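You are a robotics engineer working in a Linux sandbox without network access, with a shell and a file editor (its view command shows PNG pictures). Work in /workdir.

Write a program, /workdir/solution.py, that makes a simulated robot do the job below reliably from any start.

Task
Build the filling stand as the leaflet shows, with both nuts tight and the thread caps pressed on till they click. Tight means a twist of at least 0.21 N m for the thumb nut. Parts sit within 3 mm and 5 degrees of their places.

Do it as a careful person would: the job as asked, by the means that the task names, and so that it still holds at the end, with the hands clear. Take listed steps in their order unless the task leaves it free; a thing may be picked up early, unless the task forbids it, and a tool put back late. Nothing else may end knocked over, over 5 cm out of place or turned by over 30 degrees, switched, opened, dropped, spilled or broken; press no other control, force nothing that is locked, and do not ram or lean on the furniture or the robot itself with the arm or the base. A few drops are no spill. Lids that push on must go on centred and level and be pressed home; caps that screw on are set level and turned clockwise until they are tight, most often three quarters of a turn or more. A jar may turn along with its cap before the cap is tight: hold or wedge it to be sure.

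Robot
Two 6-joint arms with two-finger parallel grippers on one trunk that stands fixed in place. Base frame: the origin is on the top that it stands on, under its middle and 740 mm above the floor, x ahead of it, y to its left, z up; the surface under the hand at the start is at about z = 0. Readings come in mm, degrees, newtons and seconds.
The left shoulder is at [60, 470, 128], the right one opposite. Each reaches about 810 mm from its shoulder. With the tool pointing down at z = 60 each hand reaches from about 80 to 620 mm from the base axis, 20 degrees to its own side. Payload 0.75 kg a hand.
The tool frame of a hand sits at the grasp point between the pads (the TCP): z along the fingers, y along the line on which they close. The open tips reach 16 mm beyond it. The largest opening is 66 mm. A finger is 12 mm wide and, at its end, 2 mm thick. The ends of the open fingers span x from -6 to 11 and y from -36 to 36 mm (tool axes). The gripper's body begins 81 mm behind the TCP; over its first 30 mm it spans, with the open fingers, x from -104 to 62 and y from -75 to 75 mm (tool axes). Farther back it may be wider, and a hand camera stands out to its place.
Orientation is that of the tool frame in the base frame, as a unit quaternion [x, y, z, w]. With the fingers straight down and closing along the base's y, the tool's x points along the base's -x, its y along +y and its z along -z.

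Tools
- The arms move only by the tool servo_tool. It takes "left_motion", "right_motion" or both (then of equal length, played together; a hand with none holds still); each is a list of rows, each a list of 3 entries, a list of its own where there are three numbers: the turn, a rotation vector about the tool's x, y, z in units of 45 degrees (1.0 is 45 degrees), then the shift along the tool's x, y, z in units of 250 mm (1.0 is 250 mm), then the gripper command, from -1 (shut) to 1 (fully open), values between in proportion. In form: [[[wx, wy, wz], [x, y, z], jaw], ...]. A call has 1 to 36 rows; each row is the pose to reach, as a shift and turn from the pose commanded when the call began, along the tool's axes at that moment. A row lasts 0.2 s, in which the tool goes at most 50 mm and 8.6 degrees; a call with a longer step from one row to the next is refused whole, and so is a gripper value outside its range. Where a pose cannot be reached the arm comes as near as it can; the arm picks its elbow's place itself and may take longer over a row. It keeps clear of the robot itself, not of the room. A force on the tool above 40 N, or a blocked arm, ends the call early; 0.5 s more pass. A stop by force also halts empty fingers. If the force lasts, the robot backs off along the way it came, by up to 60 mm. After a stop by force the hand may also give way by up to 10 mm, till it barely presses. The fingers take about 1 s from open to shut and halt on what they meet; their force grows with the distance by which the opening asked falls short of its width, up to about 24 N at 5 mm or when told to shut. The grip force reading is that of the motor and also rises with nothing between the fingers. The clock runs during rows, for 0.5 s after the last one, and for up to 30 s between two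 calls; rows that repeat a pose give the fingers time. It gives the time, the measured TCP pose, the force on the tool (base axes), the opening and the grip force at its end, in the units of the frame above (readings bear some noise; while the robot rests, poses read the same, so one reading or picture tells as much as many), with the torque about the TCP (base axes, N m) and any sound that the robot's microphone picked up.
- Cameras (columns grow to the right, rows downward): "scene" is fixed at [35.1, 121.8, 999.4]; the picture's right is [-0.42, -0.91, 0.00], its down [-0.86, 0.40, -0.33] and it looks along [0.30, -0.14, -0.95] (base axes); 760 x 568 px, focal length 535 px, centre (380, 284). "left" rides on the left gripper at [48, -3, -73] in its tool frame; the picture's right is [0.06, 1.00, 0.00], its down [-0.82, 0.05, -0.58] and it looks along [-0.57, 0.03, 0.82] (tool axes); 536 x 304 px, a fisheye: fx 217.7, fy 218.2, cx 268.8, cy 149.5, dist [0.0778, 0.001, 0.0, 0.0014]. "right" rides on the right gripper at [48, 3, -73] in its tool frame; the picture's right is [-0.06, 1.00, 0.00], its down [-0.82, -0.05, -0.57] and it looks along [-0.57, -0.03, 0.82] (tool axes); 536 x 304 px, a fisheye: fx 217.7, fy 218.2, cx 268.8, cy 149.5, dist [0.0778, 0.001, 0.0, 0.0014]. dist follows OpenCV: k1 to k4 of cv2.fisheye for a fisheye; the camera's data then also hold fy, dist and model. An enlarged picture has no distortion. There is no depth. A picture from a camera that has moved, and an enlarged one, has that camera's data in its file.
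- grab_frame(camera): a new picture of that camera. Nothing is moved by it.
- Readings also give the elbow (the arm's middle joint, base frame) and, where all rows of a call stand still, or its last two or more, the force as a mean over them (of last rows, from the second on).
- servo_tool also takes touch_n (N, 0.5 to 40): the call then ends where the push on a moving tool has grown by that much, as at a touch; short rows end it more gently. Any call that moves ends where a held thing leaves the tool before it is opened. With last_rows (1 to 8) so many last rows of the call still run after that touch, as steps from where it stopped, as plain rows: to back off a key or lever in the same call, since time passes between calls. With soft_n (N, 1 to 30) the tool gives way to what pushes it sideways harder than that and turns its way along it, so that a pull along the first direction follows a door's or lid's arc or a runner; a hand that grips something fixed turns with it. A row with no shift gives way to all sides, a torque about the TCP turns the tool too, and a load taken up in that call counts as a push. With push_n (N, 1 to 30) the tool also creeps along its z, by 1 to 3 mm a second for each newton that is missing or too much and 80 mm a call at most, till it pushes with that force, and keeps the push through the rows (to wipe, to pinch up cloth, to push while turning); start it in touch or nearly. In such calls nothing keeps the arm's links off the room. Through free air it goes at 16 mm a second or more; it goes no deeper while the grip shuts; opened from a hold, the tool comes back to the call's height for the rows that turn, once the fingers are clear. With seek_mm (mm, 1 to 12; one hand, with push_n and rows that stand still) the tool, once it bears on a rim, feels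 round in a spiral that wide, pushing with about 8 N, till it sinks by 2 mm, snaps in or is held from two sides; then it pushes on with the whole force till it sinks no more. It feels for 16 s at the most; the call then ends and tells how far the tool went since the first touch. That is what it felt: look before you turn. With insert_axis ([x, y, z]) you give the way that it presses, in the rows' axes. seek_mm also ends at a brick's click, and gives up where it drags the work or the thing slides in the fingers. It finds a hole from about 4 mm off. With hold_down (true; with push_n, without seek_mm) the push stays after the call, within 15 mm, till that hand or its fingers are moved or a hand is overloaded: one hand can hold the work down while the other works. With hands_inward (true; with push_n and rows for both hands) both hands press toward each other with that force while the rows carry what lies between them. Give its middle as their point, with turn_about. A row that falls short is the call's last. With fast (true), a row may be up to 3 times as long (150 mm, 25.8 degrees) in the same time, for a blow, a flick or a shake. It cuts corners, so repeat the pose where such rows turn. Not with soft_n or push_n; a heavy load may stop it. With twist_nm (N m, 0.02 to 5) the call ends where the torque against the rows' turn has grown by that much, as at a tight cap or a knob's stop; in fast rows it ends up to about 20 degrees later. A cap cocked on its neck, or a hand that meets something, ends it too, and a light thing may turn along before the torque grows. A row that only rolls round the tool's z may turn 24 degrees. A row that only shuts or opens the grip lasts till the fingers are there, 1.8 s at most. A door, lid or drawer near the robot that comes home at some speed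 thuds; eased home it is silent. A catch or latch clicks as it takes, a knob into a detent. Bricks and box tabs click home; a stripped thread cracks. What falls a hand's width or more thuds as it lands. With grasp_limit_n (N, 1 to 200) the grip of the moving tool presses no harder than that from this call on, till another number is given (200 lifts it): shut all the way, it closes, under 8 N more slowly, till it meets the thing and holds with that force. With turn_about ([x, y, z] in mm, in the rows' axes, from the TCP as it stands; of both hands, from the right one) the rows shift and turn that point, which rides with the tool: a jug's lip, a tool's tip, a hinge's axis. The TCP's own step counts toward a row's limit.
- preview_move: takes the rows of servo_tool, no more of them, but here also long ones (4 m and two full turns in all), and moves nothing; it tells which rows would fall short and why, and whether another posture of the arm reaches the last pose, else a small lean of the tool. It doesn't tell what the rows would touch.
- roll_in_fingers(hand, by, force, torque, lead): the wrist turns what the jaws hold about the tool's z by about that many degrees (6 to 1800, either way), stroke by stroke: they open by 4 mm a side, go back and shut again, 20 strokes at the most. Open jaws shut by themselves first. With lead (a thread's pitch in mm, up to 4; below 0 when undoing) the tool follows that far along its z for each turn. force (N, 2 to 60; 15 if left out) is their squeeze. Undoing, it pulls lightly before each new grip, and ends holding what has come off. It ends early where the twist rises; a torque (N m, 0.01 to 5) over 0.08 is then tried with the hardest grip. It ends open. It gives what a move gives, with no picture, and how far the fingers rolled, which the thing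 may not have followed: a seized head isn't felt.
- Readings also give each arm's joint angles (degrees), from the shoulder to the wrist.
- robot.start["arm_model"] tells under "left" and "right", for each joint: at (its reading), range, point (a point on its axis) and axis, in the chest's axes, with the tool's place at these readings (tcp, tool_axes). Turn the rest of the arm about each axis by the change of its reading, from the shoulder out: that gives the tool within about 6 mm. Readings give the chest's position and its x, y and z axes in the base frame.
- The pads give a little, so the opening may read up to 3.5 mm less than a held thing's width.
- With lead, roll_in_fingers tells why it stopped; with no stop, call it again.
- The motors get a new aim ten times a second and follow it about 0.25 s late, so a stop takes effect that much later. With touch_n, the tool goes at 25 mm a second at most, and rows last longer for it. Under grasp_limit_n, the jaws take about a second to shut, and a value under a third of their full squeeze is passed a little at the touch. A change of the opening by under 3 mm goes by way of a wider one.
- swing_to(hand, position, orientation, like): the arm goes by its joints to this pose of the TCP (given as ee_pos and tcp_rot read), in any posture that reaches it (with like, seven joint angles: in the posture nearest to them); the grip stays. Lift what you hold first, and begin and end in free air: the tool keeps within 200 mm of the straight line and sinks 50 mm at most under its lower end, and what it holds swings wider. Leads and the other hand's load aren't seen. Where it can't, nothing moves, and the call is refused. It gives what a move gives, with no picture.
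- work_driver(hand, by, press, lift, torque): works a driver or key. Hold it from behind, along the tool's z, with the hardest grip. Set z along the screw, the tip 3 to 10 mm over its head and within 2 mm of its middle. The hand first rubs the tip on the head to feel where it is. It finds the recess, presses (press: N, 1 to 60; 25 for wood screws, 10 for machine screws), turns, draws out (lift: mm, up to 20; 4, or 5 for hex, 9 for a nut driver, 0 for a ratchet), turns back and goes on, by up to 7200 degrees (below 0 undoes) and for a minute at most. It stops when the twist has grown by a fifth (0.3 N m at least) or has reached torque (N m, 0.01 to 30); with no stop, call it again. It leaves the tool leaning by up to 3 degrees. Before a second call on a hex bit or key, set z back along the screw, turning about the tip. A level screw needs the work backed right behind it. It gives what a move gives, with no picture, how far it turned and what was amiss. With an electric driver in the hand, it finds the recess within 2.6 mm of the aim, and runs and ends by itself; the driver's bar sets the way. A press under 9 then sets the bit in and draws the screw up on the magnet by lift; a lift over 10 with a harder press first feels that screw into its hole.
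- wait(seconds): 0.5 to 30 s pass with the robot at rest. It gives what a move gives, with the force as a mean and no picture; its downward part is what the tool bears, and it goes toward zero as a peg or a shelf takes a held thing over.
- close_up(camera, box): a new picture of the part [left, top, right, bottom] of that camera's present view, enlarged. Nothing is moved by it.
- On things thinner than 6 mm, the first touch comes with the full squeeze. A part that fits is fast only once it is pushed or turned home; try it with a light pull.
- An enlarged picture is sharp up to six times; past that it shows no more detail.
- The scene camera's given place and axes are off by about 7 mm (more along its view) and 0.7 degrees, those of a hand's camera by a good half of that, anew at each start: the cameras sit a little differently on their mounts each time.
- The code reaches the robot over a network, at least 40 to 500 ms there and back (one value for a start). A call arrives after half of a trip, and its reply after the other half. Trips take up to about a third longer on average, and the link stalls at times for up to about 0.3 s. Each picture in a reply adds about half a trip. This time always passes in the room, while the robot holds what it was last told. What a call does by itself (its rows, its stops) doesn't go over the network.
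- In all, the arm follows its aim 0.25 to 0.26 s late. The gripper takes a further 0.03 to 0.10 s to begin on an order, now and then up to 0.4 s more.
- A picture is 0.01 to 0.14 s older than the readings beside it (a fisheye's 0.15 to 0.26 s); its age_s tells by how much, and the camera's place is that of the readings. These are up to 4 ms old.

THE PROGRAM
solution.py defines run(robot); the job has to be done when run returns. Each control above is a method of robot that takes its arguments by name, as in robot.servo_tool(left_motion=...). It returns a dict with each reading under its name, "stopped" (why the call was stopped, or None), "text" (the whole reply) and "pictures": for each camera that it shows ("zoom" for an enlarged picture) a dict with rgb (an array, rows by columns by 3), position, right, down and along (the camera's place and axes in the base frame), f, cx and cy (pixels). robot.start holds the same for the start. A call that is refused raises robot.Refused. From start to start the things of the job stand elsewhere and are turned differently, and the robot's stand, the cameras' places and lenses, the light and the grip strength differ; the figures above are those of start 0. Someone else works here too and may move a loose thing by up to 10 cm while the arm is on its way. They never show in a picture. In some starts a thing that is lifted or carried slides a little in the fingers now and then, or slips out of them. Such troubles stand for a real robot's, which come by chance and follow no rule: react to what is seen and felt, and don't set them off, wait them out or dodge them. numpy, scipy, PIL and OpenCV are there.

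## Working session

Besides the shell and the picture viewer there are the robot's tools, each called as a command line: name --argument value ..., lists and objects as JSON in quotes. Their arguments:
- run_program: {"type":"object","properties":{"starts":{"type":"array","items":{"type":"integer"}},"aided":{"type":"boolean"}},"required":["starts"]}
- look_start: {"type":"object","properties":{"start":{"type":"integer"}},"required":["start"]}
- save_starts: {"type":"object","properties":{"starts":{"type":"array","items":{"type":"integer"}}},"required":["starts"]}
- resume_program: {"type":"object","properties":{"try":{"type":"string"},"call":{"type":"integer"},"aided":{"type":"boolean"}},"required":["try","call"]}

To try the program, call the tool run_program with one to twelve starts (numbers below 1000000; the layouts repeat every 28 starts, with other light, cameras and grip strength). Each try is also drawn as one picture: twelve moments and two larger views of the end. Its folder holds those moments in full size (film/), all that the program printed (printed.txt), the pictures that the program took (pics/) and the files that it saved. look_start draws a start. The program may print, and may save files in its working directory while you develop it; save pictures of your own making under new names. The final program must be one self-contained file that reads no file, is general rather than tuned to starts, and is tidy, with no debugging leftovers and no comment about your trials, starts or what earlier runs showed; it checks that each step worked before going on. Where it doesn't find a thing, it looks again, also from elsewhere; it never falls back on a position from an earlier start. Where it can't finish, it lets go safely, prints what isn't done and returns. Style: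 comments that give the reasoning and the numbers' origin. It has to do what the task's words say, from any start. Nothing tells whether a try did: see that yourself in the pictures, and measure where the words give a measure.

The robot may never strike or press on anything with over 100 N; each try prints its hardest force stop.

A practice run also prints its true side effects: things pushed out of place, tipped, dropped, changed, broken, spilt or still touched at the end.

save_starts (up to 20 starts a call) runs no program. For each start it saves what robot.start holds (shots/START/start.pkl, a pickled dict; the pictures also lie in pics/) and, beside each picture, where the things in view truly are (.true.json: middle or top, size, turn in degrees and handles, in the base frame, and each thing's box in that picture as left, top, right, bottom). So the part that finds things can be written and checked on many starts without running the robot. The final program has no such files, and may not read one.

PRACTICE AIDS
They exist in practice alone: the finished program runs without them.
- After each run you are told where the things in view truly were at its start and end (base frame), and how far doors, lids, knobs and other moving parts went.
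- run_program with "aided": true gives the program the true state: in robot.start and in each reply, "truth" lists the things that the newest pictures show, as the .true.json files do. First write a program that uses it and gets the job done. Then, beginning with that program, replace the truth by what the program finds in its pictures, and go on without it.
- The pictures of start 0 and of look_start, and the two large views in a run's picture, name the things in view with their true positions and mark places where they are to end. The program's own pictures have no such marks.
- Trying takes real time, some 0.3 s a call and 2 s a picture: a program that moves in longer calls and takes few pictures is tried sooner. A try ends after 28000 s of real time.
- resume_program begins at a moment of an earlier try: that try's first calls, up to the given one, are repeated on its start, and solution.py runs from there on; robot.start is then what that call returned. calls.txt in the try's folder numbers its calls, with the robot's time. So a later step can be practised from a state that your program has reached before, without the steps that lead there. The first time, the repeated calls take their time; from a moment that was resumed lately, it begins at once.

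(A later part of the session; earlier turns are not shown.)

run_program --starts '[97,94,73,74,92,29,99,48,50,51]'

```text
start 97: the program ran to its end; ended at 1960 s after 997 calls; force stops 1, the hardest at 40 N; side effects: none; picture: runs/026_start97/film.png
truly, at the start (base frame, mm): stand base middle [326.0, -102.0, 111.0], turned -89.0 degrees; drip tray middle [431.0, -66.0, 11.0], turned -89.0 degrees; uncapped bottle middle [162.0, -318.0, 77.0], turned 168.0 degrees; filling funnel middle [373.0, 108.0, 41.0], turned -92.0 degrees; funnel rail middle [509.0, -115.0, 18.0], turned -90.0 degrees; uncapped bottle middle [104.0, -271.0, 77.0], turned 54.0 degrees; filling funnel middle [89.0, 109.0, 39.0], turned -41.0 degrees; strainer middle [447.0, -318.0, 9.0], turned 85.0 degrees; strainer middle [315.0, -392.0, 9.0], turned -92.0 degrees; uncapped bottle middle [527.0, -430.0, 77.0], turned 16.0 degrees; filling funnel middle [218.0, -213.0, 39.0], turned -174.0 degrees; funnel lid middle [187.0, 166.0, 13.0], turned -45.0 degrees; funnel lid middle [462.0, 238.0, 13.0], turned 133.0 degrees; spacer middle [214.0, -52.0, 25.0], turned 175.0 degrees; strainer middle [344.0, -320.0, 9.0], turned -173.0 degrees; spacer middle [217.0, -1.0, 25.0], turned 137.0 degrees
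truly, at the end (base frame, mm): stand base middle [330.0, -102.0, 111.0], turned -90.0 degrees; drip tray middle [331.0, -101.0, 25.0], turned -90.0 degrees; uncapped bottle middle [332.0, -31.0, 95.0], turned 168.0 degrees; filling funnel middle [331.0, -34.0, 199.0], turned -30.0 degrees; funnel rail middle [330.0, -101.0, 188.0], turned -90.0 degrees; uncapped bottle middle [332.0, -169.0, 95.0], turned 8.0 degrees; filling funnel middle [331.0, -100.0, 199.0], turned 105.0 degrees; uncapped bottle middle [332.0, -99.0, 95.0], turned 61.0 degrees; filling funnel middle [331.0, -168.0, 199.0], turned -175.0 degrees; funnel lid middle [332.0, -168.0, 244.0], turned -59.0 degrees; funnel lid middle [332.0, -34.0, 244.0], turned 43.0 degrees; spacer middle [329.0, -230.0, 159.0], turned 114.0 degrees; funnel lid middle [332.0, -100.0, 244.0], turned 112.0 degrees; thumb nut middle [330.0, 26.0, 200.0], turned 145.0 degrees; thread cap middle [330.0, 26.0, 220.0], turned 139.0 degrees; thumb nut middle [329.0, -230.0, 200.0], turned -74.0 degrees
rail: the rail has slipped out of the fingers
funnel: the funnel has slipped out of the fingers
funnel: a funnel is not to be seen
The filling stand is built.

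start 94: the program ran to its end; ended at 1846 s after 985 calls; force stops 0; side effects: none; picture: runs/026_start94/film.png
truly, at the start (base frame, mm): stand base middle [312.0, -119.0, 111.0], turned -92.0 degrees; drip tray middle [428.0, -115.0, 11.0], turned -90.0 degrees; uncapped bottle middle [554.0, -403.0, 77.0], turned 109.0 degrees; filling funnel middle [654.0, 170.0, 39.0], turned -4.0 degrees; funnel rail middle [500.0, -104.0, 18.0], turned -91.0 degrees; uncapped bottle middle [89.0, -151.0, 77.0], turned 50.0 degrees; filling funnel middle [505.0, 168.0, 39.0], turned -31.0 degrees; strainer middle [319.0, -425.0, 9.0], turned -58.0 degrees; strainer middle [137.0, -340.0, 9.0], turned 107.0 degrees; uncapped bottle middle [249.0, -341.0, 77.0], turned -49.0 degrees; filling funnel middle [260.0, 97.0, 41.0], turned -90.0 degrees; funnel lid middle [414.0, 209.0, 13.0], turned -104.0 degrees; funnel lid middle [65.0, 148.0, 13.0], turned -124.0 degrees; spacer middle [314.0, -319.0, 25.0], turned -9.0 degrees; strainer middle [494.0, -296.0, 9.0], turned 100.0 degrees; spacer middle [436.0, -417.0, 25.0], turned -14.0 degrees
truly, at the end (base frame, mm): stand base middle [313.0, -119.0, 111.0], turned -93.0 degrees; drip tray middle [313.0, -119.0, 25.0], turned -93.0 degrees; uncapped bottle middle [310.0, -186.0, 95.0], turned 151.0 degrees; filling funnel middle [317.0, -50.0, 199.0], turned -36.0 degrees; funnel rail middle [312.0, -118.0, 188.0], turned -93.0 degrees; uncapped bottle middle [318.0, -51.0, 95.0], turned 18.0 degrees; filling funnel middle [314.0, -117.0, 199.0], turned -109.0 degrees; uncapped bottle middle [314.0, -119.0, 95.0], turned -36.0 degrees; filling funnel middle [310.0, -185.0, 199.0], turned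 -78.0 degrees; funnel lid middle [311.0, -184.0, 244.0], turned -167.0 degrees; funnel lid middle [317.0, -51.0, 244.0], turned -156.0 degrees; spacer middle [306.0, -247.0, 159.0], turned -26.0 degrees; strainer middle [318.0, -50.0, 227.0], turned -172.0 degrees; spacer middle [320.0, 9.0, 159.0], turned -13.0 degrees; funnel lid middle [314.0, -117.0, 244.0], turned -158.0 degrees; thumb nut middle [320.0, 9.0, 200.0], turned -140.0 degrees
nut: the nut is not where it was
The filling stand is built.

start 73: the program ran to its end; ended at 1450 s after 845 calls; force stops 0; side effects: none; picture: runs/026_start73/film.png
truly, at the start (base frame, mm): stand base middle [318.0, -115.0, 111.0], turned -90.0 degrees; drip tray middle [415.0, -79.0, 11.0], turned -87.0 degrees; uncapped bottle middle [378.0, -452.0, 77.0], turned -165.0 degrees; filling funnel middle [564.0, 160.0, 39.0], turned -106.0 degrees; funnel rail middle [501.0, -141.0, 18.0], turned -91.0 degrees; uncapped bottle middle [460.0, -388.0, 77.0], turned -116.0 degrees; filling funnel middle [399.0, 95.0, 41.0], turned -88.0 degrees; strainer middle [513.0, -475.0, 9.0], turned -101.0 degrees; strainer middle [284.0, -387.0, 9.0], turned -27.0 degrees; uncapped bottle middle [415.0, -301.0, 77.0], turned -114.0 degrees; filling funnel middle [244.0, 186.0, 39.0], turned 85.0 degrees; funnel lid middle [413.0, 209.0, 13.0], turned -106.0 degrees; funnel lid middle [510.0, 259.0, 13.0], turned 144.0 degrees; spacer middle [191.0, -350.0, 25.0], turned -136.0 degrees; strainer middle [224.0, -252.0, 9.0], turned 165.0 degrees; spacer middle [352.0, -390.0, 25.0], turned 148.0 degrees
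truly, at the end (base frame, mm): stand base middle [319.0, -115.0, 111.0], turned -90.0 degrees; drip tray middle [319.0, -115.0, 25.0], turned -90.0 degrees; uncapped bottle middle [320.0, -183.0, 95.0], turned -120.0 degrees; filling funnel middle [320.0, -48.0, 199.0], turned -120.0 degrees; funnel rail middle [320.0, -116.0, 188.0], turned -91.0 degrees; uncapped bottle middle [318.0, -114.0, 95.0], turned -87.0 degrees; filling funnel middle [319.0, -115.0, 199.0], turned -31.0 degrees; strainer middle [321.0, -182.0, 227.0], turned -175.0 degrees; strainer middle [319.0, -47.0, 227.0], turned 32.0 degrees; uncapped bottle middle [319.0, -46.0, 95.0], turned -70.0 degrees; filling funnel middle [320.0, -183.0, 199.0], turned 69.0 degrees; funnel lid middle [320.0, -183.0, 244.0], turned 57.0 degrees; funnel lid middle [320.0, -48.0, 244.0], turned 68.0 degrees; spacer middle [319.0, -243.0, 159.0], turned -135.0 degrees; strainer middle [318.0, -116.0, 227.0], turned 59.0 degrees; spacer middle [320.0, 13.0, 159.0], turned -123.0 degrees
The filling stand is built.

start 74: the program ran to its end; ended at 1408 s after 699 calls; force stops 0; side effects: none; picture: runs/026_start74/film.png
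truly, at the start (base frame, mm): stand base middle [318.0, -115.0, 111.0], turned -90.0 degrees; drip tray middle [417.0, -157.0, 11.0], turned -91.0 degrees; uncapped bottle middle [259.0, -444.0, 77.0], turned 87.0 degrees; filling funnel middle [198.0, -167.0, 39.0], turned 23.0 degrees; funnel rail middle [502.0, -150.0, 18.0], turned -92.0 degrees; uncapped bottle middle [222.0, -285.0, 77.0], turned 49.0 degrees; filling funnel middle [171.0, 199.0, 39.0], turned -122.0 degrees; strainer middle [523.0, -402.0, 9.0], turned -81.0 degrees; strainer middle [328.0, -424.0, 9.0], turned -12.0 degrees; uncapped bottle middle [412.0, -429.0, 77.0], turned 24.0 degrees; filling funnel middle [529.0, 247.0, 39.0], turned 141.0 degrees; funnel lid middle [281.0, 205.0, 13.0], turned -26.0 degrees; funnel lid middle [384.0, 225.0, 13.0], turned -125.0 degrees; spacer middle [443.0, -14.0, 25.0], turned 164.0 degrees; strainer middle [92.0, -316.0, 9.0], turned -110.0 degrees; spacer middle [160.0, -307.0, 25.0], turned -15.0 degrees
truly, at the end (base frame, mm): stand base middle [319.0, -115.0, 111.0], turned -90.0 degrees; drip tray middle [318.0, -115.0, 25.0], turned -90.0 degrees; uncapped bottle middle [317.0, -114.0, 95.0], turned 147.0 degrees; filling funnel middle [319.0, -47.0, 199.0], turned 23.0 degrees; funnel rail middle [319.0, -115.0, 188.0], turned -90.0 degrees; uncapped bottle middle [318.0, -48.0, 95.0], turned 63.0 degrees; filling funnel middle [319.0, -114.0, 199.0], turned -110.0 degrees; strainer middle [320.0, -47.0, 227.0], turned -36.0 degrees; strainer middle [319.0, -115.0, 227.0], turned 18.0 degrees; uncapped bottle middle [317.0, -183.0, 95.0], turned 69.0 degrees; filling funnel middle [319.0, -182.0, 199.0], turned 6.0 degrees; funnel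 lid middle [320.0, -182.0, 244.0], turned -41.0 degrees; funnel lid middle [319.0, -47.0, 244.0], turned -65.0 degrees; spacer middle [320.0, 14.0, 159.0], turned 163.0 degrees; strainer middle [319.0, -183.0, 227.0], turned -125.0 degrees; spacer middle [318.0, -243.0, 159.0], turned -27.0 degrees
The filling stand is built.

start 92: the program ran to its end; ended at 1573 s after 917 calls; force stops 4, the hardest at 40 N; side effects: none; picture: runs/026_start92/film.png
truly, at the start (base frame, mm): stand base middle [318.0, -115.0, 111.0], turned -90.0 degrees; drip tray middle [419.0, -99.0, 11.0], turned -90.0 degrees; uncapped bottle middle [217.0, -326.0, 77.0], turned 116.0 degrees; filling funnel middle [243.0, 147.0, 39.0], turned 92.0 degrees; funnel rail middle [500.0, -131.0, 18.0], turned -91.0 degrees; uncapped bottle middle [141.0, -199.0, 77.0], turned -123.0 degrees; filling funnel middle [506.0, 102.0, 19.0], turned 111.0 degrees; strainer middle [590.0, -373.0, 9.0], turned 112.0 degrees; strainer middle [314.0, -516.0, 9.0], turned 163.0 degrees; uncapped bottle middle [407.0, -354.0, 77.0], turned 149.0 degrees; filling funnel middle [93.0, 101.0, 39.0], turned 129.0 degrees; funnel lid middle [123.0, -82.0, 13.0], turned -39.0 degrees; funnel lid middle [507.0, 269.0, 13.0], turned 4.0 degrees; spacer middle [374.0, 232.0, 25.0], turned 140.0 degrees; strainer middle [304.0, -347.0, 9.0], turned -84.0 degrees; spacer middle [513.0, -356.0, 25.0], turned -124.0 degrees
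truly, at the end (base frame, mm): stand base middle [320.0, -115.0, 111.0], turned -91.0 degrees; drip tray middle [320.0, -115.0, 25.0], turned -91.0 degrees; uncapped bottle middle [319.0, -50.0, 95.0], turned 131.0 degrees; filling funnel middle [320.0, -48.0, 199.0], turned 137.0 degrees; funnel rail middle [320.0, -114.0, 188.0], turned -91.0 degrees; uncapped bottle middle [318.0, -184.0, 95.0], turned -153.0 degrees; filling funnel middle [319.0, -115.0, 199.0], turned 60.0 degrees; uncapped bottle middle [320.0, -116.0, 95.0], turned 178.0 degrees; filling funnel middle [319.0, -182.0, 199.0], turned -156.0 degrees; funnel lid middle [320.0, -181.0, 244.0], turned -70.0 degrees; funnel lid middle [320.0, -48.0, 244.0], turned -87.0 degrees; spacer middle [322.0, 13.0, 159.0], turned 154.0 degrees; strainer middle [318.0, -115.0, 227.0], turned 20.0 degrees; spacer middle [318.0, -243.0, 159.0], turned -79.0 degrees; funnel lid middle [319.0, -115.0, 244.0], turned -131.0 degrees; thumb nut middle [322.0, 13.0, 200.0], turned -22.0 degrees
funnel: the right arm was stopped: stopped in row 14 (right hand): the force on the tool passed its limit at 40 N (the readings are from after the stop); the commanded pose is now the measured one
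funnel: the right arm was stopped: stopped in row 12 (right hand): the force on the tool passed its limit at 40 N (the readings are from after the stop); the commanded pose is now the measured one
The filling stand is built.

start 29: the program ran to its end; ended at 1411 s after 901 calls; force stops 0; side effects: none; picture: runs/026_start29/film.png
truly, at the start (base frame, mm): stand base middle [327.0, -172.0, 111.0], turned -93.0 degrees; drip tray middle [433.0, -169.0, 11.0], turned -90.0 degrees; uncapped bottle middle [154.0, -125.0, 77.0], turned -167.0 degrees; filling funnel middle [177.0, 64.0, 39.0], turned 90.0 degrees; funnel rail middle [506.0, -144.0, 18.0], turned -89.0 degrees; uncapped bottle middle [338.0, -463.0, 77.0], turned 125.0 degrees; filling funnel middle [551.0, 120.0, 39.0], turned -151.0 degrees; strainer middle [455.0, -428.0, 9.0], turned 157.0 degrees; strainer middle [596.0, -515.0, 9.0], turned -41.0 degrees; uncapped bottle middle [434.0, -341.0, 77.0], turned -85.0 degrees; filling funnel middle [404.0, 125.0, 39.0], turned -174.0 degrees; funnel lid middle [196.0, -35.0, 13.0], turned -10.0 degrees; funnel lid middle [55.0, 114.0, 13.0], turned -25.0 degrees; spacer middle [220.0, -148.0, 25.0], turned -153.0 degrees; strainer middle [114.0, -314.0, 9.0], turned -131.0 degrees; spacer middle [252.0, -388.0, 25.0], turned 109.0 degrees
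truly, at the end (base frame, mm): stand base middle [327.0, -172.0, 111.0], turned -93.0 degrees; drip tray middle [327.0, -172.0, 25.0], turned -94.0 degrees; uncapped bottle middle [323.0, -241.0, 95.0], turned 159.0 degrees; filling funnel middle [333.0, -104.0, 199.0], turned 73.0 degrees; funnel rail middle [327.0, -173.0, 188.0], turned -93.0 degrees; uncapped bottle middle [328.0, -173.0, 95.0], turned 167.0 degrees; filling funnel middle [328.0, -174.0, 199.0], turned 132.0 degrees; uncapped bottle middle [332.0, -104.0, 95.0], turned -43.0 degrees; filling funnel middle [324.0, -240.0, 199.0], turned -161.0 degrees; funnel lid middle [326.0, -239.0, 244.0], turned -43.0 degrees; funnel lid middle [333.0, -103.0, 244.0], turned 137.0 degrees; spacer middle [335.0, -44.0, 159.0], turned -150.0 degrees; spacer middle [319.0, -300.0, 159.0], turned 122.0 degrees; funnel lid middle [328.0, -173.0, 244.0], turned -123.0 degrees; thumb nut middle [335.0, -44.0, 200.0], turned 45.0 degrees; thread cap middle [335.0, -44.0, 220.0], turned -20.0 degrees
strainer: the strainer is not where it was
The filling stand is built.

start 99: the program ran to its end; ended at 1304 s after 621 calls; force stops 20, the hardest at 68 N; side effects: six label tipped; six label was pushed out of place; picture: runs/026_start99/film.png
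truly, at the start (base frame, mm): stand base middle [281.0, -103.0, 111.0], turned -96.0 degrees; drip tray middle [404.0, -100.0, 11.0], turned -83.0 degrees; uncapped bottle middle [115.0, -177.0, 77.0], turned -23.0 degrees; filling funnel middle [103.0, 15.0, 39.0], turned 19.0 degrees; funnel rail middle [509.0, -115.0, 18.0], turned -90.0 degrees; uncapped bottle middle [240.0, -303.0, 26.0], turned -2.0 degrees; filling funnel middle [505.0, 74.0, 22.0], turned -18.0 degrees; strainer middle [357.0, -468.0, 9.0], turned -60.0 degrees; strainer middle [342.0, -368.0, 9.0], turned -34.0 degrees; uncapped bottle middle [436.0, -320.0, 77.0], turned 3.0 degrees; filling funnel middle [233.0, 232.0, 39.0], turned 19.0 degrees; funnel lid middle [354.0, 203.0, 13.0], turned -97.0 degrees; funnel lid middle [408.0, 287.0, 13.0], turned -77.0 degrees; spacer middle [423.0, 186.0, 25.0], turned 128.0 degrees; strainer middle [476.0, -454.0, 9.0], turned -106.0 degrees; spacer middle [151.0, -238.0, 25.0], turned -179.0 degrees
truly, at the end (base frame, mm): stand base middle [295.0, -110.0, 111.0], turned -79.0 degrees; drip tray middle [270.0, -111.0, 25.0], turned -93.0 degrees; uncapped bottle middle [273.0, -42.0, 95.0], turned -41.0 degrees; filling funnel middle [103.0, 15.0, 39.0], turned 19.0 degrees; funnel rail middle [509.0, -115.0, 18.0], turned -90.0 degrees; uncapped bottle middle [271.0, -111.0, 95.0], turned -153.0 degrees; filling funnel middle [505.0, 74.0, 22.0], turned -18.0 degrees; strainer middle [357.0, -468.0, 9.0], turned -60.0 degrees; strainer middle [342.0, -368.0, 9.0], turned -34.0 degrees; uncapped bottle middle [268.0, -178.0, 95.0], turned 57.0 degrees; filling funnel middle [233.0, 232.0, 39.0], turned 19.0 degrees; funnel lid middle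 [354.0, 203.0, 13.0], turned -97.0 degrees; funnel lid middle [408.0, 287.0, 13.0], turned -77.0 degrees; spacer middle [271.0, 16.0, 159.0], turned 111.0 degrees; strainer middle [476.0, -454.0, 9.0], turned -106.0 degrees; spacer middle [262.0, -239.0, 25.0], turned -130.0 degrees
re from after the stop); the commanded pose is now the measured one
spacer: the left arm was stopped: stopped in row 4 (left hand): the force on the tool passed its limit at 47 N (the readings are from after the stop); the commanded pose is now the measured one
spacer: the left arm was stopped: stopped in row 4 (left hand): the force on the tool passed its limit at 53 N (the readings are from after the stop); the commanded pose is now the measured one
spacer: the left arm was stopped: stopped in row 4 (left hand): the force on the tool passed its limit at 68 N (the readings are from after the stop); the commanded pose is now the measured one
spacer: the left arm was stopped: stopped in row 4 (left hand): the force on the tool passed its limit at 67 N (the readings are from after the stop); the commanded pose is now the measured one
spacer: the left arm was stopped: stopped in row 7 (left hand): the force on the tool passed its limit at 54 N (the readings are from after the stop); the commanded pose is now the measured one
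spacer: the left arm was stopped: stopped in row 8 (left hand): the force on the tool passed its limit at 40 N (the readings are from after the stop); the commanded pose is now the measured one
spacer: the left arm was stopped: stopped in row 5 (left hand): the force on the tool passed its limit at 43 N (the readings are from after the stop); the commanded pose is now the measured one
spacer: the left arm was stopped: it fell short
spacer: the left arm was stopped: stopped in row 4 (left hand): the force on the tool passed its limit at 63 N (the readings are from after the stop); the commanded pose is now the measured one
spacer: the left arm was stopped: stopped in row 4 (left hand): the force on the tool passed its limit at 60 N (the readings are from after the stop); the commanded pose is now the measured one
spacer: the left arm was stopped: stopped in row 4 (left hand): the force on the tool passed its limit at 40 N (the readings are from after the stop); the commanded pose is now the measured one
spacer: the left arm was stopped: stopped in row 4 (left hand): the force on the tool passed its limit at 60 N (the readings are from after the stop); the commanded pose is now the measured one
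spacer: the left arm was stopped: stopped in row 4 (left hand): the force on the tool passed its limit at 64 N (the readings are from after the stop); the commanded pose is now the measured one
Not done: spacer, rail, nut, cap, funnel, strainer, lid

start 48: the program ran to its end; ended at 553 s after 245 calls; force stops 0; side effects: none; picture: runs/026_start48/film.png
truly, at the start (base frame, mm): stand base middle [329.0, -147.0, 111.0], turned -90.0 degrees; drip tray middle [430.0, -179.0, 11.0], turned -95.0 degrees; uncapped bottle middle [353.0, -434.0, 77.0], turned -46.0 degrees; filling funnel middle [84.0, 84.0, 39.0], turned 20.0 degrees; funnel rail middle [509.0, -165.0, 18.0], turned -90.0 degrees; uncapped bottle middle [302.0, -546.0, 77.0], turned -51.0 degrees; filling funnel middle [437.0, 0.0, 39.0], turned -66.0 degrees; strainer middle [550.0, -470.0, 9.0], turned 62.0 degrees; strainer middle [441.0, -474.0, 9.0], turned -98.0 degrees; uncapped bottle middle [263.0, -350.0, 77.0], turned -51.0 degrees; filling funnel middle [222.0, 2.0, 39.0], turned -15.0 degrees; funnel lid middle [363.0, 177.0, 13.0], turned -44.0 degrees; funnel lid middle [491.0, 126.0, 13.0], turned 88.0 degrees; spacer middle [519.0, 23.0, 25.0], turned 75.0 degrees; strainer middle [213.0, -519.0, 9.0], turned -10.0 degrees; spacer middle [153.0, -355.0, 25.0], turned -7.0 degrees
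truly, at the end (base frame, mm): stand base middle [329.0, -147.0, 111.0], turned -90.0 degrees; drip tray middle [330.0, -146.0, 25.0], turned -90.0 degrees; uncapped bottle middle [353.0, -434.0, 77.0], turned -46.0 degrees; filling funnel middle [84.0, 84.0, 39.0], turned 20.0 degrees; funnel rail middle [509.0, -165.0, 18.0], turned -90.0 degrees; uncapped bottle middle [302.0, -546.0, 77.0], turned -51.0 degrees; filling funnel middle [437.0, 0.0, 39.0], turned -66.0 degrees; strainer middle [550.0, -470.0, 9.0], turned 62.0 degrees; strainer middle [441.0, -474.0, 9.0], turned -98.0 degrees; uncapped bottle middle [263.0, -350.0, 77.0], turned -51.0 degrees; filling funnel middle [222.0, 2.0, 39.0], turned -15.0 degrees; funnel lid middle [363.0, 177.0, 13.0], turned -44.0 degrees; funnel lid middle [491.0, 126.0, 13.0], turned 88.0 degrees; spacer middle [519.0, 23.0, 25.0], turned 75.0 degrees; strainer middle [213.0, -519.0, 9.0], turned -10.0 degrees; spacer middle [153.0, -355.0, 25.0], turned -7.0 degrees
bottle: a bottle is not to be seen
bottle: a bottle is not to be seen
bottle: a bottle is not to be seen
bottle: a bottle is not to be seen
bottle: a bottle is not to be seen
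Not done: bottle, spacer, rail, nut, cap, funnel, strainer, lid

start 50: the program ran to its end; ended at 1501 s after 868 calls; force stops 0; side effects: none; picture: runs/026_start50/film.png
truly, at the start (base frame, mm): stand base middle [332.0, -161.0, 111.0], turned -89.0 degrees; drip tray middle [428.0, -165.0, 11.0], turned -90.0 degrees; uncapped bottle middle [216.0, -200.0, 77.0], turned -152.0 degrees; filling funnel middle [187.0, 31.0, 39.0], turned 64.0 degrees; funnel rail middle [504.0, -221.0, 18.0], turned -91.0 degrees; uncapped bottle middle [77.0, -295.0, 77.0], turned -104.0 degrees; filling funnel middle [455.0, 32.0, 41.0], turned -91.0 degrees; strainer middle [300.0, -383.0, 9.0], turned -169.0 degrees; strainer middle [314.0, -501.0, 9.0], turned 104.0 degrees; uncapped bottle middle [422.0, -455.0, 77.0], turned 168.0 degrees; filling funnel middle [258.0, 120.0, 39.0], turned 172.0 degrees; funnel lid middle [350.0, 147.0, 13.0], turned 107.0 degrees; funnel lid middle [466.0, 156.0, 13.0], turned -141.0 degrees; spacer middle [198.0, -95.0, 25.0], turned -9.0 degrees; strainer middle [392.0, -362.0, 9.0], turned 28.0 degrees; spacer middle [226.0, -516.0, 25.0], turned -134.0 degrees
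truly, at the end (base frame, mm): stand base middle [329.0, -161.0, 111.0], turned -87.0 degrees; drip tray middle [328.0, -162.0, 25.0], turned -87.0 degrees; uncapped bottle middle [324.0, -93.0, 95.0], turned -152.0 degrees; filling funnel middle [326.0, -93.0, 199.0], turned 49.0 degrees; funnel rail middle [329.0, -160.0, 188.0], turned -88.0 degrees; uncapped bottle middle [326.0, -162.0, 95.0], turned -147.0 degrees; filling funnel middle [328.0, -160.0, 199.0], turned -73.0 degrees; strainer middle [333.0, -228.0, 227.0], turned -61.0 degrees; strainer middle [329.0, -162.0, 227.0], turned 107.0 degrees; uncapped bottle middle [331.0, -230.0, 95.0], turned -145.0 degrees; filling funnel middle [333.0, -227.0, 199.0], turned 145.0 degrees; funnel lid middle [333.0, -227.0, 244.0], turned 94.0 degrees; funnel lid middle [327.0, -93.0, 244.0], turned 101.0 degrees; spacer middle [323.0, -33.0, 159.0], turned -20.0 degrees; strainer middle [327.0, -93.0, 227.0], turned 105.0 degrees; spacer middle [334.0, -288.0, 159.0], turned -147.0 degrees
The filling stand is built.

start 51: the program ran to its end; ended at 1476 s after 960 calls; force stops 0; side effects: none; picture: runs/026_start51/film.png
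truly, at the start (base frame, mm): stand base middle [297.0, -221.0, 111.0], turned -99.0 degrees; drip tray middle [421.0, -221.0, 11.0], turned -96.0 degrees; uncapped bottle middle [131.0, -202.0, 77.0], turned -118.0 degrees; filling funnel middle [348.0, -3.0, 41.0], turned -90.0 degrees; funnel rail middle [505.0, -205.0, 18.0], turned -90.0 degrees; uncapped bottle middle [326.0, -451.0, 77.0], turned -25.0 degrees; filling funnel middle [530.0, 126.0, 39.0], turned -4.0 degrees; strainer middle [239.0, -478.0, 9.0], turned 100.0 degrees; strainer middle [491.0, -581.0, 9.0], turned -37.0 degrees; uncapped bottle middle [322.0, -537.0, 77.0], turned 173.0 degrees; filling funnel middle [123.0, 21.0, 39.0], turned -4.0 degrees; funnel lid middle [352.0, 129.0, 13.0], turned 180.0 degrees; funnel lid middle [436.0, 120.0, 13.0], turned -72.0 degrees; spacer middle [509.0, 34.0, 25.0], turned 43.0 degrees; strainer middle [521.0, -498.0, 9.0], turned -159.0 degrees; spacer middle [192.0, -189.0, 25.0], turned -147.0 degrees
truly, at the end (base frame, mm): stand base middle [296.0, -221.0, 111.0], turned -99.0 degrees; drip tray middle [297.0, -221.0, 25.0], turned -99.0 degrees; uncapped bottle middle [310.0, -154.0, 95.0], turned -141.0 degrees; filling funnel middle [306.0, -155.0, 199.0], turned -83.0 degrees; funnel rail middle [296.0, -222.0, 188.0], turned -99.0 degrees; uncapped bottle middle [297.0, -220.0, 95.0], turned 11.0 degrees; filling funnel middle [297.0, -221.0, 199.0], turned -130.0 degrees; uncapped bottle middle [286.0, -289.0, 95.0], turned -135.0 degrees; filling funnel middle [286.0, -288.0, 199.0], turned -120.0 degrees; funnel lid middle [286.0, -288.0, 244.0], turned 155.0 degrees; funnel lid middle [307.0, -154.0, 244.0], turned -51.0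 degrees; spacer middle [277.0, -348.0, 159.0], turned 19.0 degrees; funnel lid middle [296.0, -221.0, 244.0], turned -78.0 degrees; thumb nut middle [316.0, -95.0, 200.0], turned 103.0 degrees; thread cap middle [277.0, -348.0, 220.0], turned 1.0 degrees; thumb nut middle [277.0, -348.0, 200.0], turned 100.0 degrees
funnel: the funnel is not where it was
The filling stand is built.
```

```bash
cd /workdir; cut -c1-110 runs/026_start99/printed.txt | head -12; awk '{printf "%s:%s:%s ", $1,$2,substr($4,1,2)} NR>300{exit}' runs/026_start99/calls.txt | cut -c1500-; echo; ls runs/026_start99/pics/*.png | xargs -n1 basename | tr '\n' ' ' | sed 's/_zoom.png//g' | cut -c1-900; sed -n 110,131p src/f_find.py; sed -n 162,215p src/f_find.py
```

```text
bottle: the bottle is not where it was
bottle: the right arm was stopped: stopped in row 18 (right hand): the force on the tool passed its limit at 4
bottle: the right arm was stopped: stopped in row 6 (right hand): the force on the tool passed its limit at 40
bottle: the stand is not where it was
spacer: the spacer is not where it was
spacer: the left arm was stopped: stopped in row 5 (left hand): the force on the tool passed its limit at 42 N
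spacer: the left arm was stopped: stopped in row 6 (left hand): the force on the tool passed its limit at 45 N
spacer: the left arm was stopped: stopped in row 5 (left hand): the force on the tool passed its limit at 48 N
spacer: the left arm was stopped: stopped in row 4 (left hand): the force on the tool passed its limit at 46 N
spacer: the left arm was stopped: stopped in row 4 (left hand): the force on the tool passed its limit at 43 N
spacer: the left arm was stopped: stopped in row 7 (left hand): the force on the tool passed its limit at 49 N
spacer: the left arm was stopped: stopped in row 4 (left hand): the force on the tool passed its limit at 47 N
28:238.4:cl 129:243.2:se 130:243.3:cl 131:247.1:se 132:247.2:cl 133:251.0:se 134:251.1:cl 135:255.1:se 136:255.2:cl 137:259.8:se 138:260.0:cl 139:264.6:se 140:264.7:cl 141:272.8:se 142:274.6:se 143:274.8:cl 144:282.7:se 145:283.6:se 146:287.3:se 147:287.4:cl 148:289.8:se 149:289.9:cl 150:293.9:se 151:294.0:cl 152:297.4:se 153:297.5:cl 154:303.3:se 155:303.4:cl 156:323.6:se 157:327.8:se 158:328.7:sw 159:330.9:se 160:334.6:se 161:336.0:sw 162:338.3:se 163:344.5:se 164:344.6:cl 165:347.2:se 166:348.2:se 167:349.9:se 168:352.4:se 169:359.6:se 170:359.8:cl 171:360.2:cl 172:362.9:se 173:370.1:se 174:370.2:gr 175:370.4:cl 176:370.7:cl 177:370.9:cl 178:371.2:cl 179:371.4:cl 180:371.7:cl 181:375.5:se 182:375.6:cl 183:378.0:se 184:378.2:cl 185:382.1:se 186:382.3:cl 187:385.6:se 188:385.8:cl 189:391.7:se 190:391.8:cl 191:402.9:se 192:410.7:se 193:410.8:cl 194:413.2:se 195:414.3:se 196:415.4:se 197:416.4:se 198:417.5:se 199:419.7:se 200:419.9:cl 201:426.7:se 202:426.9:cl 203:429.3:se 204:431.2:se 205:433.6:se 206:436.9:se 207:437.1:cl 208:439.9:se 209:440.9:se 210:442.0:se 211:443.1:se 212:444.1:se 213:445.2:se 214:446.3:se 215:447.3:se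 216:448.4:se 217:449.5:se 218:450.5:se 219:451.6:se 220:452.6:se 221:453.7:se 222:454.7:se 223:455.8:se 224:456.8:se 225:457.9:se 226:458.9:se 227:460.0:se 228:461.3:se 229:462.3:se 230:463.4:se 231:464.4:se 232:465.5:se 233:466.5:se 234:467.7:se 235:468.7:se 236:469.8:se 237:470.9:se 238:471.9:se 239:473.0:se 240:474.1:se 241:475.1:se 242:476.2:se 243:477.2:se 244:478.3:se 245:479.3:se 246:480.4:se 247:482.0:se 248:483.0:se 249:484.1:se 250:485.1:se 251:486.2:se 252:487.3:se 253:488.3:se 254:489.4:se 255:490.4:se 256:491.5:se 257:492.6:se 258:493.6:se 259:494.7:se 260:495.8:se 261:498.3:se 262:498.4:cl 263:501.8:se 264:501.9:cl 265:504.5:se 266:505.6:se 267:507.3:se 268:509.7:se 269:513.2:se 270:513.3:cl 271:516.6:se 272:517.7:se 273:518.8:se 274:519.8:se 275:520.9:se 276:521.9:se 277:523.0:se 278:524.0:se 279:525.1:se 280:526.2:se 281:527.2:se 282:528.3:se 283:529.5:se 284:530.6:se 285:531.7:se 286:532.8:se 287:533.8:se 288:534.9:se 289:535.9:se 290:537.0:se 291:538.0:se 292:540.9:se 293:541.0:cl 294:546.3:se 295:554.2:se 296:560.4:se 297:560.5:cl 298:564.9:se 299:566.0:se 300:567.8:se 301:572.5:se 

000_left.png 000_right.png 000_scene.png 009_scene.png 010 011 012 013 014 015 018 020 023 026 028 031 033 037 041 044 046 049 052 057 064 065 086 088 091 098 099 135 136 140 141 144_scene.png 145 146 147 148 149 150 152 154 157 159 161 163 166 169 174 176 178 180 183 194 200 201 205_scene.png 206 207 208 209 210 211 213 215 217 219 222 225 233 235 241 298 300 307 331 335 343 365 367 374 385 386 410 413 418 436 437 439_scene.png 440 441 442 443 444 445 447 449 451 453 455 457 461 464 466 468 470 472 476 482 490 492 500 513 515 516 519_scene.png 520 521 522 523 524 525 527 529 531 533 535 537 539 542 547 549 551 553 555 558 565 566 572 578 585 591 592 597 603 609 615 620 626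 633 639 645 652 658 663 669 
# A part that has fallen over: its axis' angle from upright, the height of its origin, and the least
# evidence. Any block as wide passes for a clear bottle's body, and reaches 0.4 with that.
LYING = {"funnel": (65 * DEG, 4.6, 0.35), "bottle": (90 * DEG, 24.0, 0.54), "spacer": (90 * DEG, 9.0, 0.35)}
TABLE = (20, 700), (-570, 420)
# Parts stand level on the table, a funnel in its rack 2 mm higher; one that lies may rest on something.
STANDING, FALLEN = spread(2, 0.7, 0.3), spread(3, 2, 3)


def doubt_on_table(part, T):
    return (STANDING if T[2, 2] > 0.9 else FALLEN) + spread(0, 0, 0, bool(part.shape.boxes))


def resting(kind, places):
    """Poses for rows of x, y (standing) or of x, y and heading (lying, with its middle at x, y)."""
    spots = np.c_[places[:, :2], np.zeros(len(places))]
    if places.shape[1] == 2:
        return pose(spots)
    angle, height, _ = LYING[kind]
    R = turn(2, places[:, 2]) @ turn(1, angle)
    return pose(spots - R[..., 2] * [1, 1, 0] * SHAPES[kind].height / 2 + height * Z, R)


def candidates(world, views, kind):
    """Poses and hues that look like a part of this kind: standing ones first, the best first."""
    shape, (_, (dark, bright), coloured, least) = SHAPES[kind], LOOSE[kind]
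    likely = (lambda view: view.bare) if shape.clear else other_than_table(coloured)
    poses = functools.partial(resting, kind)
    for steps in [(4.0, 4.0)] + [(7.0, 7.0, 15 * DEG)] * (kind in LYING):
        mask_known(world, views)
        places = grid(*[(*span, step) for span, step in zip((*TABLE, (0, 2 * np.pi)), steps)])
        hearts = carry(poses(places), shape.heart[None])[:, 0]
        yes, seen = votes(views, hearts, likely)
        keep = np.flatnonzero(yes > 0.3 + 0.35 * seen)
        for merit, T in best_places(views, shape, poses, places[keep[world.vacant(hearts[keep])]], steps, 15, 32):
            brightness, chroma, hue = looks(views, shape, T)
            if (merit > (least if len(steps) == 2 else LYING[kind][2]) and dark < brightness < bright and (chroma > VIVID) == coloured
                    and world.vacant(carry(T, (shape.skin + shape.heart) / 2)).all()):
                yield T, hue


def try_poses(world, views, part, poses, doubt, holder=None):
    """Places a part at the best of these poses, as fitted in the six pictures that show it largest;
    a later pose has to be clearly better. True poses show over half of their edges (a bottle 0.4),
    poses where there is nothing a third at the most."""
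    x, P, to_beat = world.x, world.P, 0.34 if part.shape.clear else 0.45
    best = x, P, None
    for T in poses:
        world.x, world.P = x.copy(), P.copy()
        world.put(part, T, doubt, holder)
        heart = carry(world.where(part), part.shape.heart[None])
        near = sorted((v for v in views if world.visible(v, heart, but=[part])[0]), key=lambda v: norm(v.T[:3, 3] - heart) / v.f)
        shares = np.array([world.fit(view, [part])[0] for view in near[:6]])
        if np.isfinite(shares).any() and np.nanmedian(shares) > to_beat:
            if T[2, 2] < 0.9 or part.fell is not None:
                world.keep_above_table(part)
            best, to_beat = (world.x, world.P, T), np.nanmedian(shares) + 0.04
    world.x, world.P, part.T = best
    return part.T is not None


def find_loose(world, views, kind):
    """Places those parts of this kind that the world has lost or not found yet."""
    alike = [part for part in world.parts if part.kind == kind]
    for T, hue in candidates(world, views, kind) if any(part.T is None for part in alike) else ():
        # Red and orange lie 20 degrees of hue apart.
        fitting = [part for part in alike if part.hue is not None and abs(hue - part.hue) < 10 * DEG]
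        missing = [part for part in fitting or alike if part.T is None and (fitting or part.hue is None)]
        if missing and try_poses(world, views, missing[0], [T], doubt_on_table(missing[0], T)):
            if LOOSE[kind][2] and missing[0].hue is None:
                missing[0].hue = hue
            if all(part.T is not None for part in alike):
                return


def flat_poses(world, views, kind, region, askew):
    """Where the base, tray, rail or leaflet may be. All lie across in front of the robot, within
```

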